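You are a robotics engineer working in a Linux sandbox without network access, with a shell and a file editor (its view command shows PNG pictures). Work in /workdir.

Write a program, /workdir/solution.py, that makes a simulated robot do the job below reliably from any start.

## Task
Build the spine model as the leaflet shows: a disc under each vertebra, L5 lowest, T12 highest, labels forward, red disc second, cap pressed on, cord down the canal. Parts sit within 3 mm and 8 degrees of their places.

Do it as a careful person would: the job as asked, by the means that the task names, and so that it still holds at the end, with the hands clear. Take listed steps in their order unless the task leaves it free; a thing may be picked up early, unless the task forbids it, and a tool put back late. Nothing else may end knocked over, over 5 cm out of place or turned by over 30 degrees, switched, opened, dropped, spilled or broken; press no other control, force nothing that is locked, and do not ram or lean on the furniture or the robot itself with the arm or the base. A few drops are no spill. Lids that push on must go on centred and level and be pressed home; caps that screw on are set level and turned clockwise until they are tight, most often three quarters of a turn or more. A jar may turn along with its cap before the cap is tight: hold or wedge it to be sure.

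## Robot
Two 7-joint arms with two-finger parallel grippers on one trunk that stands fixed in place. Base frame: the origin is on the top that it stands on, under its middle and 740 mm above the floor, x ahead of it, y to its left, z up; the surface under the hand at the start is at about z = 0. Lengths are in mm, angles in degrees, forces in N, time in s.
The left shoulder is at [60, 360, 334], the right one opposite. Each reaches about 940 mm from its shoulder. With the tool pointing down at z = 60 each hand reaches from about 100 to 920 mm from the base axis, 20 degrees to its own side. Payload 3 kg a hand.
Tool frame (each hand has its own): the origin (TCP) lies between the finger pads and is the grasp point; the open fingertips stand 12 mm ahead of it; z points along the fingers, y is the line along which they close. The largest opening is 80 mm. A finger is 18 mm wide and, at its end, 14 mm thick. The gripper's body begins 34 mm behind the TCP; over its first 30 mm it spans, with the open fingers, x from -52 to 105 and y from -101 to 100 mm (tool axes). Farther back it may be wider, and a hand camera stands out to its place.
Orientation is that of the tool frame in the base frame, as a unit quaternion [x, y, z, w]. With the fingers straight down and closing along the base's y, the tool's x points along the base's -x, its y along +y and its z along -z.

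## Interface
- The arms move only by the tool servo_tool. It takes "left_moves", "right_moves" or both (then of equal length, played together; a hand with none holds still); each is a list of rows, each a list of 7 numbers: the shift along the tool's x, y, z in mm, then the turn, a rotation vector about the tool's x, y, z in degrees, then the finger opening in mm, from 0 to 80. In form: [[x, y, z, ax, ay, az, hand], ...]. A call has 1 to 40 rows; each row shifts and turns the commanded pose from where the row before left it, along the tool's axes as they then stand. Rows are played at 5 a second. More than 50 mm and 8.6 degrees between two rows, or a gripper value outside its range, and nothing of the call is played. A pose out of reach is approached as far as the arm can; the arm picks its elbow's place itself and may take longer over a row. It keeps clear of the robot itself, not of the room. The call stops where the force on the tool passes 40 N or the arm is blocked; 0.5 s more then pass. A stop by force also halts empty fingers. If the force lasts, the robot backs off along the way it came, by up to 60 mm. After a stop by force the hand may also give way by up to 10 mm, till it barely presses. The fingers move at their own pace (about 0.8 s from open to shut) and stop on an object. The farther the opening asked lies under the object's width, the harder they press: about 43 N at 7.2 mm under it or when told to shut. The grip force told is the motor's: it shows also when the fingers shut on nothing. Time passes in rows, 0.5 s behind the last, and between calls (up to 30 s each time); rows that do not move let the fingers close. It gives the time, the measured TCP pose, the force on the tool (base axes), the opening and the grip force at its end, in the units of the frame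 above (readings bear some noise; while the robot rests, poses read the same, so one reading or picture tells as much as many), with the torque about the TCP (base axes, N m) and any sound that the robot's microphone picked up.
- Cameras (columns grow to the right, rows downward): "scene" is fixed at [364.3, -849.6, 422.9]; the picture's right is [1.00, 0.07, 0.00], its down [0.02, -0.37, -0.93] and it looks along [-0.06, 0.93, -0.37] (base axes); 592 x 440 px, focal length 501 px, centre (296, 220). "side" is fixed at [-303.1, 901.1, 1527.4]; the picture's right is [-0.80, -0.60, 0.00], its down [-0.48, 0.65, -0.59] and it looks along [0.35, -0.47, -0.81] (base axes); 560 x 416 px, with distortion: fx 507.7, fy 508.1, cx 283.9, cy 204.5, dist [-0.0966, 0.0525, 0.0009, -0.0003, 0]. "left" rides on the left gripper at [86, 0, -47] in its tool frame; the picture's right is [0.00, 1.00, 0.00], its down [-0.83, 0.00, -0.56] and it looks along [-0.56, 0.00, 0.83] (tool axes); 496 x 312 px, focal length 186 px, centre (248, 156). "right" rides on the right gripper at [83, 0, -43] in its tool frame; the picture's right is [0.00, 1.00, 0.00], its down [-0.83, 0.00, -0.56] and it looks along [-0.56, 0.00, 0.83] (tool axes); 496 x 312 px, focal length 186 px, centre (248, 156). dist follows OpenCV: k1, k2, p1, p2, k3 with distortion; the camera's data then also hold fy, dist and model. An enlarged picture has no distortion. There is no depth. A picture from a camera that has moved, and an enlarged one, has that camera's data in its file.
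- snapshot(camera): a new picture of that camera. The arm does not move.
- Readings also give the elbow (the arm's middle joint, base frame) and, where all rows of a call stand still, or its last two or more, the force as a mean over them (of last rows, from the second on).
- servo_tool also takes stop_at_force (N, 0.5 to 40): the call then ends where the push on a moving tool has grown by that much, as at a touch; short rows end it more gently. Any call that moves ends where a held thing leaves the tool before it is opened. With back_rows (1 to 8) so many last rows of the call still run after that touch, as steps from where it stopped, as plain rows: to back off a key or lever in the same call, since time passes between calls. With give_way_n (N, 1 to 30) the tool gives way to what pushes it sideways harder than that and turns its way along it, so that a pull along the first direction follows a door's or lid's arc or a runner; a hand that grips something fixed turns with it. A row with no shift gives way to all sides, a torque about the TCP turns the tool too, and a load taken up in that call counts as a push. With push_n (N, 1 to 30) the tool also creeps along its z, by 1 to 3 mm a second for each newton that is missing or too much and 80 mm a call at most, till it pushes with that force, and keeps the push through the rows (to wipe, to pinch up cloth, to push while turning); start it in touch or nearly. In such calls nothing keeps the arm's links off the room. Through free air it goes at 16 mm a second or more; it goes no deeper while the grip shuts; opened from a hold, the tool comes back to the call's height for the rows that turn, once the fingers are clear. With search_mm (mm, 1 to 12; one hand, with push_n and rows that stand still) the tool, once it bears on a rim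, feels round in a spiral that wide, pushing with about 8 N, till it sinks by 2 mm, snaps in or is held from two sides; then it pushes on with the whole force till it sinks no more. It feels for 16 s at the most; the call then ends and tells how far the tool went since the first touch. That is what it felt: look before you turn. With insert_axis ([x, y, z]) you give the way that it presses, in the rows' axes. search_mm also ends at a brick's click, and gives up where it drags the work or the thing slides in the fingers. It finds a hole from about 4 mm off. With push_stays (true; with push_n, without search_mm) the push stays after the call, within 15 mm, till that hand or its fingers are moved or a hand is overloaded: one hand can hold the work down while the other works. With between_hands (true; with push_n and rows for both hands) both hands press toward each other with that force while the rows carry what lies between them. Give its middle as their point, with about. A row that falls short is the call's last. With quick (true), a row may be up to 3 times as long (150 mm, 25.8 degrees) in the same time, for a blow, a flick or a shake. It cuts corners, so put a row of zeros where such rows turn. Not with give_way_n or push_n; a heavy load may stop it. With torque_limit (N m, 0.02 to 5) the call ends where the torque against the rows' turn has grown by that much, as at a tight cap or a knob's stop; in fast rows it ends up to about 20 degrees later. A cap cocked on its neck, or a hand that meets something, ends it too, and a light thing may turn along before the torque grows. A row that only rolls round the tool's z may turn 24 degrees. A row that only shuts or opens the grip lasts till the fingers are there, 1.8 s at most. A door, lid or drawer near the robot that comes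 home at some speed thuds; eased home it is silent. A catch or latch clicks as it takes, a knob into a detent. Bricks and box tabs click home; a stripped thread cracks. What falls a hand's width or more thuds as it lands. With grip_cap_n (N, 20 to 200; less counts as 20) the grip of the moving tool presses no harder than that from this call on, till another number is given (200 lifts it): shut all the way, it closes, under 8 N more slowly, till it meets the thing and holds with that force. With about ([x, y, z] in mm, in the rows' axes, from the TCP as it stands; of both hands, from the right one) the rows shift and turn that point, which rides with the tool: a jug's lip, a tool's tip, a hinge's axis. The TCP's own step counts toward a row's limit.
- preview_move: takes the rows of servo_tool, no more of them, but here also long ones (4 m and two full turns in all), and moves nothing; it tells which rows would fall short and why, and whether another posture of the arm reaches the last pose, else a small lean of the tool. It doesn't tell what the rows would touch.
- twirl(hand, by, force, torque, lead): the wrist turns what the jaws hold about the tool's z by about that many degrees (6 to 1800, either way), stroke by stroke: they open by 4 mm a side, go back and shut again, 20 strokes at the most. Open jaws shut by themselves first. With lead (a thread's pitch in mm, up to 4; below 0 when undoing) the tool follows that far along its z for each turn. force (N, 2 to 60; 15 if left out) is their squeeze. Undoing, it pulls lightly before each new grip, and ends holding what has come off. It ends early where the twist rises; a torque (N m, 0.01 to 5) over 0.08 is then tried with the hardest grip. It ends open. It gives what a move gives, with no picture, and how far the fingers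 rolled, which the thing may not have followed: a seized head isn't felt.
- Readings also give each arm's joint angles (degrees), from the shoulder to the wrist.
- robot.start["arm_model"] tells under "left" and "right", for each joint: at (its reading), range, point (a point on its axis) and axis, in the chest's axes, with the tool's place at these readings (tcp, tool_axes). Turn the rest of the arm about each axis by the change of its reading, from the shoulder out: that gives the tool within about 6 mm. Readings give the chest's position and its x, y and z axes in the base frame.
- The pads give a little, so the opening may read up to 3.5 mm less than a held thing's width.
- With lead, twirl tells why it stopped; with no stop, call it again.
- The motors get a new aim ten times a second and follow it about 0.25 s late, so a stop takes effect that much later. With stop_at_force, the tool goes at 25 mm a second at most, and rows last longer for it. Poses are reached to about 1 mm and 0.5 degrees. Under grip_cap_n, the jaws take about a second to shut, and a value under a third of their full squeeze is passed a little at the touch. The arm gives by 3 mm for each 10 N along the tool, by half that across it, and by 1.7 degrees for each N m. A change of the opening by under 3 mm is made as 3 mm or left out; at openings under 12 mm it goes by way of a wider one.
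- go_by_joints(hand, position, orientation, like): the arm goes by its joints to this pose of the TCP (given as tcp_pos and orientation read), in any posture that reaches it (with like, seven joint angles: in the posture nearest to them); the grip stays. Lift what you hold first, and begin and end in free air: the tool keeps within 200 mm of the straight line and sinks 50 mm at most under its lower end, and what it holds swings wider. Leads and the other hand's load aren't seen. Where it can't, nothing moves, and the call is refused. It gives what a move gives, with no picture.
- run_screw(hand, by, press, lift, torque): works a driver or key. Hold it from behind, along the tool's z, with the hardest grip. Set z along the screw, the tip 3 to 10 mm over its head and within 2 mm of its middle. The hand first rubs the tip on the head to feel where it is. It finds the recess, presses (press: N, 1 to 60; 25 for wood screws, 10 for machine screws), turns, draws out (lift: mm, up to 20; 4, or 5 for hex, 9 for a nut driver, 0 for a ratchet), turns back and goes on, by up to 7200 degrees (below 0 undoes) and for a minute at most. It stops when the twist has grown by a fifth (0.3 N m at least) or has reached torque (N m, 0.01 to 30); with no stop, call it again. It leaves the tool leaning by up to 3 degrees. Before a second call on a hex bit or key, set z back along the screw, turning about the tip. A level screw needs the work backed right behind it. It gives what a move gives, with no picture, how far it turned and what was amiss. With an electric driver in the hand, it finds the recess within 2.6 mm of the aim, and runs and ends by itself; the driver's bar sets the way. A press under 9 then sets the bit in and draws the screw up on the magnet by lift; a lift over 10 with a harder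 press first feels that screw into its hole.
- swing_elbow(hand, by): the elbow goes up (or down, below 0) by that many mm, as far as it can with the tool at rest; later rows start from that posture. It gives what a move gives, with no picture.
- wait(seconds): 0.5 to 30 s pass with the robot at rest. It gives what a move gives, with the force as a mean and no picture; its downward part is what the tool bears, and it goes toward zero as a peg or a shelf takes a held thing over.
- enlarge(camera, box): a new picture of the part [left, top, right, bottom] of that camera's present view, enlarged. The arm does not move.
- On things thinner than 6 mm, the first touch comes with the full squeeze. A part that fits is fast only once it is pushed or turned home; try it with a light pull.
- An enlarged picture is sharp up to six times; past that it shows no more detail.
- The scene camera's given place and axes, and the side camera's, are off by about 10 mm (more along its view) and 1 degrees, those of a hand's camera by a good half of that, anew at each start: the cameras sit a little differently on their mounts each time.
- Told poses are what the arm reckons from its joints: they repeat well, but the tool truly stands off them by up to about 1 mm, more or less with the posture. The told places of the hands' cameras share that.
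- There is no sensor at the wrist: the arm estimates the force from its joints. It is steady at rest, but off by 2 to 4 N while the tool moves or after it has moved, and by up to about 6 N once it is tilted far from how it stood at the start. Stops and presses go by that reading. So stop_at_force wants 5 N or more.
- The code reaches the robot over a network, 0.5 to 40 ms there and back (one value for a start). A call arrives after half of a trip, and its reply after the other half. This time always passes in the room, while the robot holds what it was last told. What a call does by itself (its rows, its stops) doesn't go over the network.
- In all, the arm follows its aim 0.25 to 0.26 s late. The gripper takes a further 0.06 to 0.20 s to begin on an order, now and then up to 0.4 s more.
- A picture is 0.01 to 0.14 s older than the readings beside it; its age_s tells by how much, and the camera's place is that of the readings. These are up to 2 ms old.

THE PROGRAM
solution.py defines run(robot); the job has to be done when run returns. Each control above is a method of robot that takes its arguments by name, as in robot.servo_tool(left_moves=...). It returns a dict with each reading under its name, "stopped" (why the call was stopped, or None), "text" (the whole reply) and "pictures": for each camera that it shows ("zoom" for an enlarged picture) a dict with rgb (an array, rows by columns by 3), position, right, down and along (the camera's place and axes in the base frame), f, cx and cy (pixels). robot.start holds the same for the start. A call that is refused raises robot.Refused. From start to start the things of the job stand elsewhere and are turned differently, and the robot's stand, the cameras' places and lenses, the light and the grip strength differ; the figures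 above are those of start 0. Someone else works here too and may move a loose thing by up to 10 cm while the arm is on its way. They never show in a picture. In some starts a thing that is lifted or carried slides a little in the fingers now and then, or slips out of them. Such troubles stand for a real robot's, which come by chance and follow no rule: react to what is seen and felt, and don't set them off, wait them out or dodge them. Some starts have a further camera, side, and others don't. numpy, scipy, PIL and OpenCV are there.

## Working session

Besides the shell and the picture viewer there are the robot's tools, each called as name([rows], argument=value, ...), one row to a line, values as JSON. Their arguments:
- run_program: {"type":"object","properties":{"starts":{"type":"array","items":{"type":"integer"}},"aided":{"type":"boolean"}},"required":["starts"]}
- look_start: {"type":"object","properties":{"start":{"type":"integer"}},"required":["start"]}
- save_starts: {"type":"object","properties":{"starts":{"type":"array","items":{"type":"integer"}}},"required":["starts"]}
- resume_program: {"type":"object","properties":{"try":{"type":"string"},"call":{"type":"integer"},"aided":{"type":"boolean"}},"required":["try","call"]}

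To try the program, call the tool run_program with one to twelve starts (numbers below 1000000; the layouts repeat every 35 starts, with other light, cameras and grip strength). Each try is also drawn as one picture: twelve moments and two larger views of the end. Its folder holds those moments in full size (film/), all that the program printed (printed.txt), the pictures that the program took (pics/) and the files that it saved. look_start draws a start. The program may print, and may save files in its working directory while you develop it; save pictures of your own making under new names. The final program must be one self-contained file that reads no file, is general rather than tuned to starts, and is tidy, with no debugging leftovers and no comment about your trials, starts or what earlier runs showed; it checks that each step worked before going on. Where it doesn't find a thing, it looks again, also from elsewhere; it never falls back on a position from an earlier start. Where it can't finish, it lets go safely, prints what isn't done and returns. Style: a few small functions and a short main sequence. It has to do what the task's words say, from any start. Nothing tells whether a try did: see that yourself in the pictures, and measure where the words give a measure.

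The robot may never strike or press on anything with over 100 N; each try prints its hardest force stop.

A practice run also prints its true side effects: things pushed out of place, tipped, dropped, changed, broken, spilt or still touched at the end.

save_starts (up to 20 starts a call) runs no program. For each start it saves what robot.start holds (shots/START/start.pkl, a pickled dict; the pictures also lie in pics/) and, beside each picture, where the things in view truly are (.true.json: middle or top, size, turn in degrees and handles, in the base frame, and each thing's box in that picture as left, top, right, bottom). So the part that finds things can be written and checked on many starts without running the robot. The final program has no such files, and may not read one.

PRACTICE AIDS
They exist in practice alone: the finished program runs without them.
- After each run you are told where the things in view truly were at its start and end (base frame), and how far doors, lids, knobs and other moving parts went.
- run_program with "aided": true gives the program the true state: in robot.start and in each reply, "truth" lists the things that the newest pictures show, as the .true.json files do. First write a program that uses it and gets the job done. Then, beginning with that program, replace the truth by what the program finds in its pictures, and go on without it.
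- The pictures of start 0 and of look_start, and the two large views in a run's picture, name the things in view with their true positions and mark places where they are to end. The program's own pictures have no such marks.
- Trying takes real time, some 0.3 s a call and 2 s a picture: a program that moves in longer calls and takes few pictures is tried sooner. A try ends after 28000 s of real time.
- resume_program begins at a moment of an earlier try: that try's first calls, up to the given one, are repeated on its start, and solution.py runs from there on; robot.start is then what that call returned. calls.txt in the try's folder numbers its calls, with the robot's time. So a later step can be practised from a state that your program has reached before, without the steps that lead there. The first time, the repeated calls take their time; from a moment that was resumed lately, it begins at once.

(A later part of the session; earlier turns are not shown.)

View /workdir/pics/a.png

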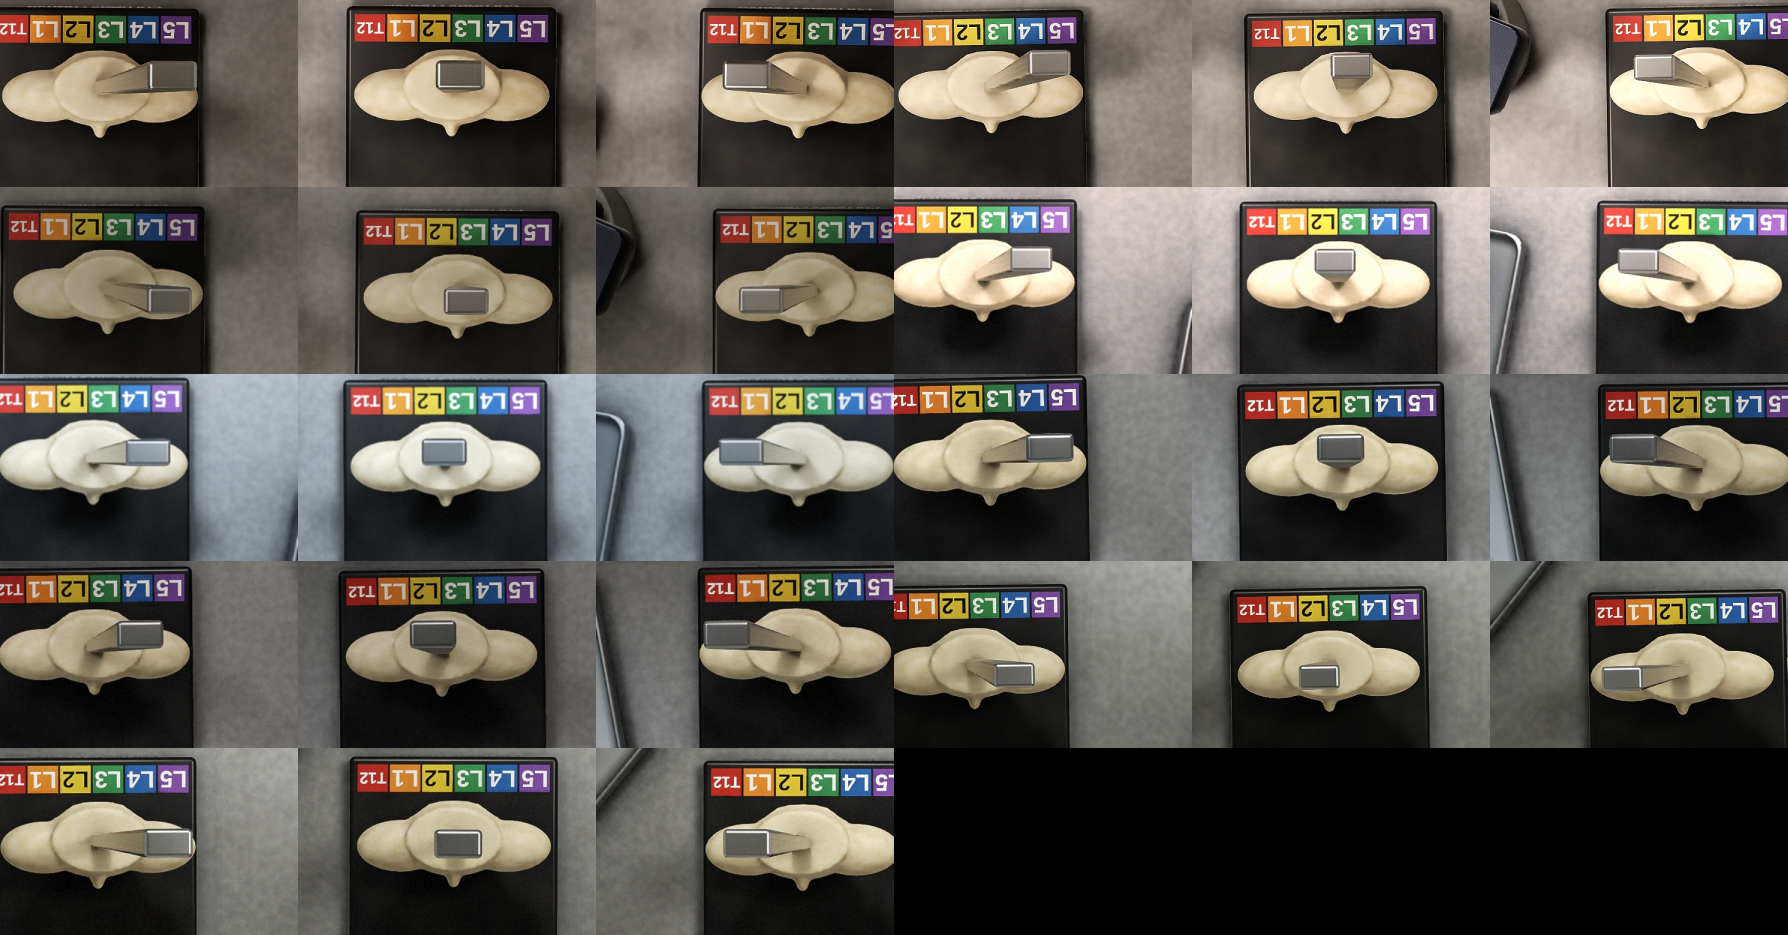

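```bash
cd /workdir && ls && ls src dev runs && cat src/a_head.py src/b_chain.py src/c_arm.py src/d_pic.py
```

```text
dev
pics
runs
shots
solution.py
src
start0
dev:
feas.py
grid.py
lib0.py
main_data.py
mont.py
pic.py
t.py
tab.py

runs:
002_start1
004_start11
005_start0
006_start0
007_start0
008_start0
009_start0
010_start1
010_start31
010_start32
010_start5
010_start6
010_start8
011_start13
011_start16
011_start2
011_start27
011_start34

src:
a_head.py
b_chain.py
c_arm.py
d_pic.py
"""Builds the spine model: discs and vertebrae onto the rod, the cap on top, the cord down the canal."""
import itertools

import cv2
import numpy as np
from scipy.optimize import least_squares
from scipy.spatial.transform import Rotation

UP = np.array([0.0, 0.0, 1.0])


class Trouble(Exception):
    """A step did not work."""


# ---------------------------------------------------------------- poses (4 x 4 matrices, mm and degrees)

def pose(place=(0, 0, 0), turn=(0, 0, 0)):
    T = np.eye(4)
    T[:3, :3] = Rotation.from_rotvec(turn, degrees=True).as_matrix()
    T[:3, 3] = place
    return T


def flat(place, yaw):
    return pose(place, (0, 0, yaw))


def tool(place, heading, tilt):
    """Tool pose whose hand leans by tilt toward heading; the camera is then on top, at the opposite side."""
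    return flat(place, heading) @ pose(turn=(0, 180 + tilt, 0))


def shifted(T, by):
    return pose(by) @ T


def apply(T, points):
    return np.asarray(points, float) @ T[:3, :3].T + T[:3, 3]


def turn_of(T):
    return Rotation.from_matrix(T[..., :3, :3]).as_rotvec(degrees=True)


def bearing(v):
    return np.degrees(np.arctan2(v[1], v[0]))


def lean(T):
    return np.degrees(np.arccos(np.clip(T[2, 2], -1, 1)))


def norm(v):
    return np.linalg.norm(v, axis=-1)


inv = np.linalg.inv


# ---------------------------------------------------------------- the arms' shape and reach

# Balls (x, y, z, radius) that cover the hand, its camera and the fingers, in the tool frame.
HAND = [(0, y, z, r) for y in (-78, -39, 0, 39, 78) for z, r in ((-58, 27), (-100, 33))] + [
    (0, -70, -140, 30), (0, 70, -140, 30), (90, 0, -60, 20), (55, 0, -85, 10), (-40, 0, -68, 17), (0, -42, -5, 16), (0, 42, -5, 16)]
POST = [((-5, 0, 110), (-190, 0, 880), 26), ((-90, 0, 95), (55, 0, 95), 32), ((0, 0, 0), (0, 0, 50), 58)]
WALL_X, LEAFLET_X, CLUTTER_Z = 620, 405, 36


def to_segment(points, a, b):
    a, d = np.asarray(a, float), np.subtract(b, a)
    along = np.clip((points - a) @ d / max(d @ d, 1e-9), 0, 1)
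    return norm(points - a - along[..., None] * d)


class Chain:
    """One arm's joints, and balls that cover its links. Every method takes a batch of postures."""

    def __init__(self, model, chest):
        self.zero = np.array(model['at'])
        self.low, self.high = np.array(model['range']).T
        p = self.points = np.array(model['point']) + chest
        a = self.axes = np.array(model['axis']) / norm(model['axis'])[:, None]
        self.tip = pose(np.add(model['tcp'], chest), turn_of(np.array(model['tool_axes']).T))
        self.shoulder = p[0]
        forearm, side = a[4] * ((p[3] - p[4]) @ a[4]), a[0, 2] * a[5]
        balls = [(0, p[0] + k * a[1], 58) for k in (-70, 0, 70)]
        balls += [(0, p[0] - k * UP - j * a[0, 2] * a[1], r) for k, j, r in
                  ((70, 45, 58), (130, 10, 57), (180, 0, 57), (220, 0, 60), (270, 0, 67), (320, 0, 73))]
        balls += [(1, (p[0] + p[2]) / 2, 60), (2, p[3] + 55 * a[3], 60), (2, p[3] - 55 * a[3], 60)]
        balls += [(3, p[4] + k * forearm, 58) for k in (0.95, 0.75)]
        balls += [(4, p[4] + k * forearm + j * side, r) for k, j, r in
                  ((0.55, 0, 58), (0.4, 50, 45), (0.25, 80, 35), (0.12, 80, 42), (0, 80, 52), (0, 10, 50))]
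        balls += [(5, apply(self.tip, (0, 0, z)), 48) for z in (-140, -190, -240)]
        balls += [(6, apply(self.tip, b[:3]), b[3]) for b in HAND]
        self.link, self.centres, self.radii = (np.array(v) for v in zip(*balls))

    def frames(self, q):
        """The motion of each link from the start posture: (postures, 7, 4, 4)."""
        q = np.atleast_2d(q)
        T = np.zeros(q.shape + (4, 4))
        turns = ((q - self.zero)[..., None] * self.axes).reshape(-1, 3)
        T[..., :3, :3] = Rotation.from_rotvec(turns, degrees=True).as_matrix().reshape(-1, 7, 3, 3)
        T[..., :3, 3] = self.points - np.einsum('njab,jb->nja', T[..., :3, :3], self.points)
        T[..., 3, 3] = 1
        for j in range(1, 7):
            T[:, j] = T[:, j - 1] @ T[:, j]
        return T

    def tools(self, q):
        return self.frames(q)[:, 6] @ self.tip

    def balls(self, q):
        T = self.frames(q)[:, self.link]
        return np.einsum('njab,jb->nja', T[..., :3, :3], self.centres) + T[..., :3, 3]

    def solve(self, goal, q, steps=40):
        """Postures for the goal, each found from its own first guess, and which of them do reach it."""
        q = np.array(np.atleast_2d(q), float)
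        for _ in range(steps):
            T = self.frames(q)
            now = T[:, 6] @ self.tip
            miss = np.hstack([(goal[:3, 3] - now[:, :3, 3]) / 300, np.radians(turn_of(goal @ inv(now)))])
            axes = np.einsum('njab,jb->nja', T[..., :3, :3], self.axes)
            points = np.einsum('njab,jb->nja', T[..., :3, :3], self.points) + T[..., :3, 3]
            J = np.concatenate([np.cross(axes, now[:, None, :3, 3] - points) / 300, axes], 2)
            for _ in range(2):
                step = (J @ np.linalg.solve(J.transpose(0, 2, 1) @ J + 1e-3 * np.eye(6), miss[..., None]))[..., 0]
                J = J * ~((q <= self.low) & (step < 0) | (q >= self.high) & (step > 0))[..., None]
            step /= np.maximum(1, np.abs(step).max(1, keepdims=True) / 0.4)
            q = np.clip(q + np.degrees(step), self.low, self.high)
        return q, norm(miss) < 0.003

    def slack(self, q):
        """Degrees left to the nearest end of a joint."""
        return np.minimum(q - self.low, self.high - q).min(-1)

    def own_gap(self, balls):
        """Room between the wrist or hand and the arm's own column and foot."""
        inner, outer = self.link <= 1, self.link >= 4
        gaps = (norm(balls[:, outer, None] - balls[:, None, inner]) - self.radii[inner]).min(2)
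        heel = self.shoulder * (1, 1, 0) - (75, 0, 0)
        return (np.minimum(gaps, norm(balls[:, outer] - heel) - 100) - self.radii[outer]).min(1)


# ---------------------------------------------------------------- moving

TILT = 34            # at this lean the hand's camera looks straight down, and the rod passes the hand
BODY_GAP = 43        # the robot keeps this far from itself
ROOM_GAP = 6
FLY_Z = 400


def between(a, b, step, turn_step=8):
    """Poses on the straight way from a (left out) to b."""
    shift, turn = b[:3, 3] - a[:3, 3], turn_of(inv(a) @ b)
    n = max(1, int(np.ceil(max(norm(shift) / step, norm(turn) / turn_step))))
    return [shifted(a @ pose(turn=turn * k / n), shift * k / n) for k in range(1, n + 1)]


class Arm:
    def __init__(self, robot, side):
        self.robot, self.side, self.sign = robot, side, 1 if side == 'left' else -1
        self.chain = Chain(robot.start['arm_model'][side], robot.start['chest position'])
        self.other = None
        self.stand = None
        self.opening = 80
        self.camera_fix = np.eye(4)
        self.read(robot.start)
        self.mount = inv(self.T) @ told_pose(robot.start['pictures'][side])

    def read(self, reply):
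        self.T = pose(reply[self.side + '_tcp_pos'])
        self.T[:3, :3] = Rotation.from_quat(reply[self.side + '_orientation']).as_matrix()
        self.q = np.array(reply[self.side + '_joint angles'])
        self.width = reply[self.side + '_grip_width']
        self.force = np.array(reply[self.side + '_ft_force'])
        return reply

    def rows(self, rows, **options):
        """Plays the rows; tells whether they ran to their end."""
        for k in range(0, len(rows), 40):
            moves = [[*map(float, row), float(self.opening)] for row in rows[k:k + 40]]
            if self.read(self.robot.servo_tool(**{self.side + '_moves': moves}, **options))['stopped']:
                return False
        return True

    def move(self, *route, step=40, **options):
        path = [self.T]
        for goal in route:
            path += between(path[-1], goal, step)
        steps = [inv(a) @ b for a, b in zip(path, path[1:])]
        return self.rows([[*s[:3, 3], *turn_of(s)] for s in steps], **options)

    def rise(self, by, **options):
        return self.move(shifted(self.T, by * UP), **options)

    def settle(self, goal, within=0.15):
        for _ in range(5):
            self.move(goal)
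            if norm((goal - self.T)[:2, 3]) < within and abs((goal - self.T)[2, 3]) < 0.6:
                break

    def grip(self, opening):
        self.opening = opening
        self.rows([[0] * 6])

    def home(self, heading=0):
        middle = 0 if self.stand is None else self.stand[1, 3]
        return tool((390, middle + 360 * self.sign, FLY_Z), heading, TILT)

    def margin(self, q, at_rod):
        """How many mm each posture has to spare: to the robot itself, to the room and to the joints' ends."""
        chain, other = self.chain, self.other.chain
        balls, hand = chain.balls(q), chain.link == 6
        x, y, z = np.moveaxis(balls, -1, 0)
        body = [to_segment(balls, a, b) - r for a, b, r in POST]
        body.append((norm(balls[:, :, None] - other.balls(self.other.q)[0]) - other.radii).min(2))
        leaflet = np.max([(LEAFLET_X + 0.65 * z - x) / 1.2, z - 265, -80 - y], 0)
        room = [WALL_X - x, leaflet, np.where(hand, np.inf, z - CLUTTER_Z)]
        if self.stand is not None:
            room += [to_segment(balls, *apply(self.stand, [(-35, 0, 85), (35, 0, 85)])) - 20]
            rod = to_segment(balls, *apply(self.stand, [(0, 0, 0), (0, 0, ROD_TOP)])) - 15
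            spine = to_segment(balls, *apply(self.stand, [(0, 25, 130), (0, 25, ROD_TOP - 40)])) - 48
            room += [np.where(hand & at_rod, np.inf, np.minimum(rod, spine))]
        spare = np.minimum(np.min(body, 0) - BODY_GAP, np.min(room, 0) - ROOM_GAP) - chain.radii
        return np.min([spare[:, chain.link > 0].min(1), chain.own_gap(balls) - BODY_GAP, 4 * (chain.slack(q) - 3)], 0)

    def trace(self, q, route, at_rod):
        """The least margin on the route for each posture that it may be begun in."""
        least = np.full(len(q), np.inf)
        for a, b in zip(route[:1] + route, route):
            for goal in between(a, b, 45, 14):
                q, reached = self.chain.solve(goal, q, 4)
                least = np.minimum(least, np.where(reached, self.margin(q, at_rod), -np.inf))
        return least

    def postures(self, route, at_rod=False):
        """Postures at the route's first pose from which the whole route is clear, the best first."""
        guesses = np.random.default_rng(0).uniform((-150, -60, -150, 80, -130, 0, -200),
                                                   (150, 90, 150, 170, 130, 150, 110), (70, 7))
        q, reached = self.chain.solve(route[-1], np.vstack([self.q, guesses]))
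        q = q[reached & (self.margin(q, at_rod) > 0)]
        for a, b in zip(route[::-1], route[-2::-1]):
            for goal in between(a, b, 45, 14) if len(q) else []:
                q = self.chain.solve(goal, q, 4)[0]
        least = self.trace(q, route, at_rod) if len(q) else np.zeros(0)
        order = np.argsort(0.1 * norm(q - self.q) - np.minimum(least, 25))
        return q[order[least[order] > 0]]

    def begin(self, route, at_rod=False):
        """Goes to the route's first pose, in a posture from which the rest is clear. Tells whether it could."""
        straight = self.trace(self.q[None], [self.T] + route, at_rod)[0]
        if straight > 0:
            return self.move(route[0])
        for like in self.postures(route, at_rod)[:12:3]:
            try:
                self.read(self.robot.go_by_joints(
                    hand=self.side, position=route[0][:3, 3].tolist(), like=like.tolist(),
                    orientation=Rotation.from_matrix(route[0][:3, :3]).as_quat().tolist()))
            except self.robot.Refused:
                continue
            if self.trace(self.q[None], [self.T] + route, at_rod)[0] > -4:
                return True
        return False

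    def picture(self, around=None, radius=0):
        """The hand camera's whole view, or a close-up of a ball in the room."""
        if around is None:
            return Picture(self.robot.snapshot(camera=self.side)['pictures'][self.side], self.camera_fix)
        whole = Picture(self.robot.start['pictures'][self.side])
        whole.pose = self.T @ self.mount @ self.camera_fix
        ring = whole.pixels(around + radius * np.vstack([whole.pose[:3, :2].T, -whole.pose[:3, :2].T]))
        size = np.array(whole.rgb.shape[1::-1])
        half = size * np.clip((np.ptp(ring, axis=0) / size).max(), 1 / 6, 0.9) / 2
        middle = np.clip(ring.mean(0), half, size - half)
        reply = self.robot.enlarge(camera=self.side, box=[*(middle - half).tolist(), *(middle + half).tolist()])
        return Picture(reply['pictures']['zoom'], self.camera_fix)


# ---------------------------------------------------------------- pictures

def told_pose(data):
    T = pose(data['position'])
    T[:3, :3] = Rotation.from_matrix(np.column_stack([data['right'], data['down'], data['along']])).as_matrix()
    return T


class Picture:
    def __init__(self, data, fix=np.eye(4)):
        self.rgb = data['rgb'].astype(np.float32)
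        self.f, self.centre = data['f'], np.array([data['cx'], data['cy']])
        self.told = told_pose(data)
        self.pose = self.told @ fix

    def pixels(self, points):
        p = apply(inv(self.pose), points)
        return self.centre + self.f * p[..., :2] / np.maximum(p[..., 2:], 1)
```

```bash
cd /workdir && cat dev/pic.py dev/grid.py dev/main_data.py && cat shots/0/pics/000_scene.true.json | head -c 5000; nproc; free -g
```

```text
import json,numpy as np,cv2
from PIL import Image
def load(f):
    c={k:(np.array(v,float) if isinstance(v,list) else v) for k,v in json.load(open(f.replace('.png','.json'))).items()}
    c['rgb']=np.array(Image.open(f).convert('RGB'));return c
def proj(c,P):
    d=np.asarray(P,float)-c['position'];z=d@c['along']
    return np.stack([c['cx']+c['f']*(d@c['right'])/z,c['cy']+c['f']*(d@c['down'])/z],-1)
def rect(c,O,U,V,half,res,grid=10):
    n=int(2*half/res);g=(np.arange(n)+.5)*res-half
    P=np.array(O,float)+g[None,:,None]*np.array(U,float)+g[:,None,None]*np.array(V,float)
    uv=(proj(c,P)-.5).astype(np.float32)
    im=cv2.remap(c['rgb'],uv[...,0],uv[...,1],cv2.INTER_CUBIC)
    if grid:
        o=im.copy()
        for v in np.arange(-(half//grid)*grid,half,grid):
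            k=int((v+half)/res);col=(255,0,255) if abs(v)<1e-6 else (0,255,0)
            cv2.line(o,(k,0),(k,n),col);cv2.line(o,(0,k),(n,k),col)
        im=cv2.addWeighted(im,.7,o,.3,0)
    return im
def sheet(ims,n,out='pics/a.png'):
    ims=[np.dstack([i]*3) if i.ndim==2 else i for i in ims]
    w=max(i.shape[1] for i in ims);h=max(i.shape[0] for i in ims)
    W=np.zeros((h*((len(ims)+n-1)//n),w*n,3),np.uint8)
    for k,i in enumerate(ims): W[h*(k//n):h*(k//n)+i.shape[0],w*(k%n):w*(k%n)+i.shape[1]]=i
    Image.fromarray(W).save(out)
def uv(y):
    a=np.radians(y);return np.array([np.cos(a),np.sin(a),0]),np.array([np.sin(a),-np.cos(a),0])
import sys
from PIL import Image
out=sys.argv[1]; n=int(sys.argv[2]); sc=float(sys.argv[3]); fs=sys.argv[4:]
ims=[Image.open(f).convert('RGB') for f in fs]
w=max(i.width for i in ims);h=max(i.height for i in ims)
W=Image.new('RGB',(w*n,h*((len(ims)+n-1)//n)))
for i,im in enumerate(ims): W.paste(im,(w*(i%n),h*(i//n)))
if sc!=1: W=W.resize((int(W.width*sc),int(W.height*sc)),Image.LANCZOS)
W.save(out)
ROD_TOP=321
def run(robot):
    np.set_printoptions(precision=2,suppress=True)
    L,R=Arm(robot,'left'),Arm(robot,'right');L.other=R;R.other=L
    TT=robot.start['truth'];st=[t for t in TT if 'sacrum' in t['name']][0]
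    S=flat(np.array(st['centre'])*(1,1,0),st['yaw'])@pose((0,-10,0));L.stand=R.stand=S
    import pickle;out={}
    def keep(n,p): out[n]=dict(rgb=p.rgb.astype(np.uint8),f=p.f,cx=p.centre[0],cy=p.centre[1],position=p.told[:3,3],right=p.told[:3,0],down=p.told[:3,1],along=p.told[:3,2])
    for A in (R,L):
        A.move(shifted(A.T,(-20,0,FLY_Z-A.T[2,3])),A.home());keep(A.side,A.picture())
    for i,t in enumerate(TT):
        if 'health' in t['name']: continue
        A=L if 'vert' in t['name'] or 'sacr' in t['name'] else R
        keep(f"{t['name']}{i}",A.picture(np.array(t['centre'])*(1,1,.05 if 'sacr' in t['name'] else 1),110 if 'sacr' in t['name'] or 'cord' in t['name'] else 75))
    for A in (L,R):
        for d in (90,270):
            T=S@tool((0,0,385),d,TILT);T=shifted(T,(S[:3,3]-(T@A.mount)[:3,3])*(1,1,0))
            route=[A.home(st['yaw']+d),T]
            if len(A.postures(route)) and A.begin(route): break
        else: print('no way');continue
        for k in (-20,0,20):
            G=T@pose((0,k,0));e=[]
            for j in range(4 if k==0 else 1): A.move(G);e.append((A.T-G)[:3,3])
            if k==0: print(A.side,d,*e,turn_of(inv(G)@A.T),file=open('log.txt','a'))
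            keep(f'rod{A.side}{k}',A.picture(apply(S,(0,0,321)),20))
        A.move(route[0])
    out['truth']=TT;pickle.dump(out,open('data.pkl','wb'))
{"time_s": 0.0, "things": [{"name": "sacrum stand", "centre": [296.0, 68.0, 161.0], "size": [140.0, 130.0, 321.0], "yaw": 27.0, "tilt": 0, "foot_top_z": [0.0, 321.0], "box": [256, 90, 343, 270]}, {"name": "spinal disc", "centre": [233.0, -272.0, 9.0], "size": [46.0, 33.0, 10.0], "yaw": -81.0, "tilt": 0, "foot_top_z": [4.0, 14.0], "box": [224, 334, 248, 359]}, {"name": "purple-tipped vertebra", "centre": [357.0, 361.0, 20.0], "size": [86.0, 87.0, 31.0], "yaw": -85.0, "tilt": 0, "foot_top_z": [4.0, 35.0], "box": [313, 190, 348, 207]}, {"name": "bulging disc", "centre": [301.0, -206.0, 9.0], "size": [46.0, 33.0, 10.0], "yaw": -96.0, "tilt": 0, "foot_top_z": [4.0, 14.0], "box": [278, 312, 300, 333]}, {"name": "blue-tipped vertebra", "centre": [251.0, 458.0, 20.0], "size": [88.0, 86.0, 31.0], "yaw": -94.0, "tilt": 0, "foot_top_z": [4.0, 35.0], "box": [276, 179, 308, 194]}, {"name": "spinal disc", "centre": [233.0, -140.0, 9.0], "size": [46.0, 33.0, 10.0], "yaw": -86.0, "tilt": 0, "foot_top_z": [4.0, 14.0], "box": [241, 290, 262, 309]}, {"name": "green-tipped vertebra", "centre": [357.0, 259.0, 20.0], "size": [94.0, 86.0, 31.0], "yaw": -90.0, "tilt": 0, "foot_top_z": [4.0, 35.0], "box": [316, 203, 349, 221]}, {"name": "spinal disc", "centre": [301.0, -272.0, 9.0], "size": [46.0, 33.0, 10.0], "yaw": -81.0, "tilt": 0, "foot_top_z": [4.0, 14.0], "box": [273, 336, 297, 361]}, {"name": "yellow-tipped vertebra", "centre": [250.0, 362.0, 20.0], "size": [86.0, 85.0, 31.0], "yaw": -85.0, "tilt": 0, "foot_top_z": [4.0, 35.0], "box": [272, 189, 306, 206]}, {"name": "spinal disc", "centre": [233.0, -206.0, 9.0], "size": [46.0, 33.0, 10.0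], "yaw": -96.0, "tilt": 0, "foot_top_z": [4.0, 14.0], "box": [233, 310, 256, 332]}, {"name": "orange-tipped vertebra", "centre": [359.0, 457.0, 20.0], "size": [78.0, 85.0, 31.0], "yaw": -94.0, "tilt": 0, "foot_top_z": [4.0, 35.0], "box": [316, 180, 348, 194]}, {"name": "spinal disc", "centre": [301.0, -140.0, 9.0], "size": [46.0, 33.0, 10.0], "yaw": -86.0, "tilt": 0, "foot_top_z": [4.0, 14.0], "box": [282, 291, 303, 310]}, {"name": "red-tipped vertebra", "centre": [250.0, 260.0, 20.0], "size": [62.0, 84.0, 31.0], "yaw": -90.0, "tilt": 0, "foot_top_z": [4.0, 35.0], "box": [267, 202, 291, 220]}, {"name": "spinal cord rod", "centre": [381.0, -228.0, 18.0], "size": [21.0, 21.0, 186.0], "yaw": 180.0, "tilt": 90, "foot_top_z": [5.0, 31.0], "box": [335, 295, 352, 373]}, {"name": "end cap", "centre": [231.0, -391.0, 12.0], "size": [27.0, 27.0, 24.0], "yaw": -87.0, "tilt": 0, "foot_top_z": [0.0, 24.0], "box": [203, 389, 228, 420]}, {"name": "health booklet", "centre": [684.0, 274.0, 388.0], "size": [148.0, 7.0, 210.0], "yaw": -90.0, "tilt": 0, "foot_top_z": [283.0, 493.0], "box": [486, 0, 510, 101]}]}2
               total        used        free      shared  buff/cache   available
Mem:               3           0           3           0           0           3
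Swap:              0           0           0
```

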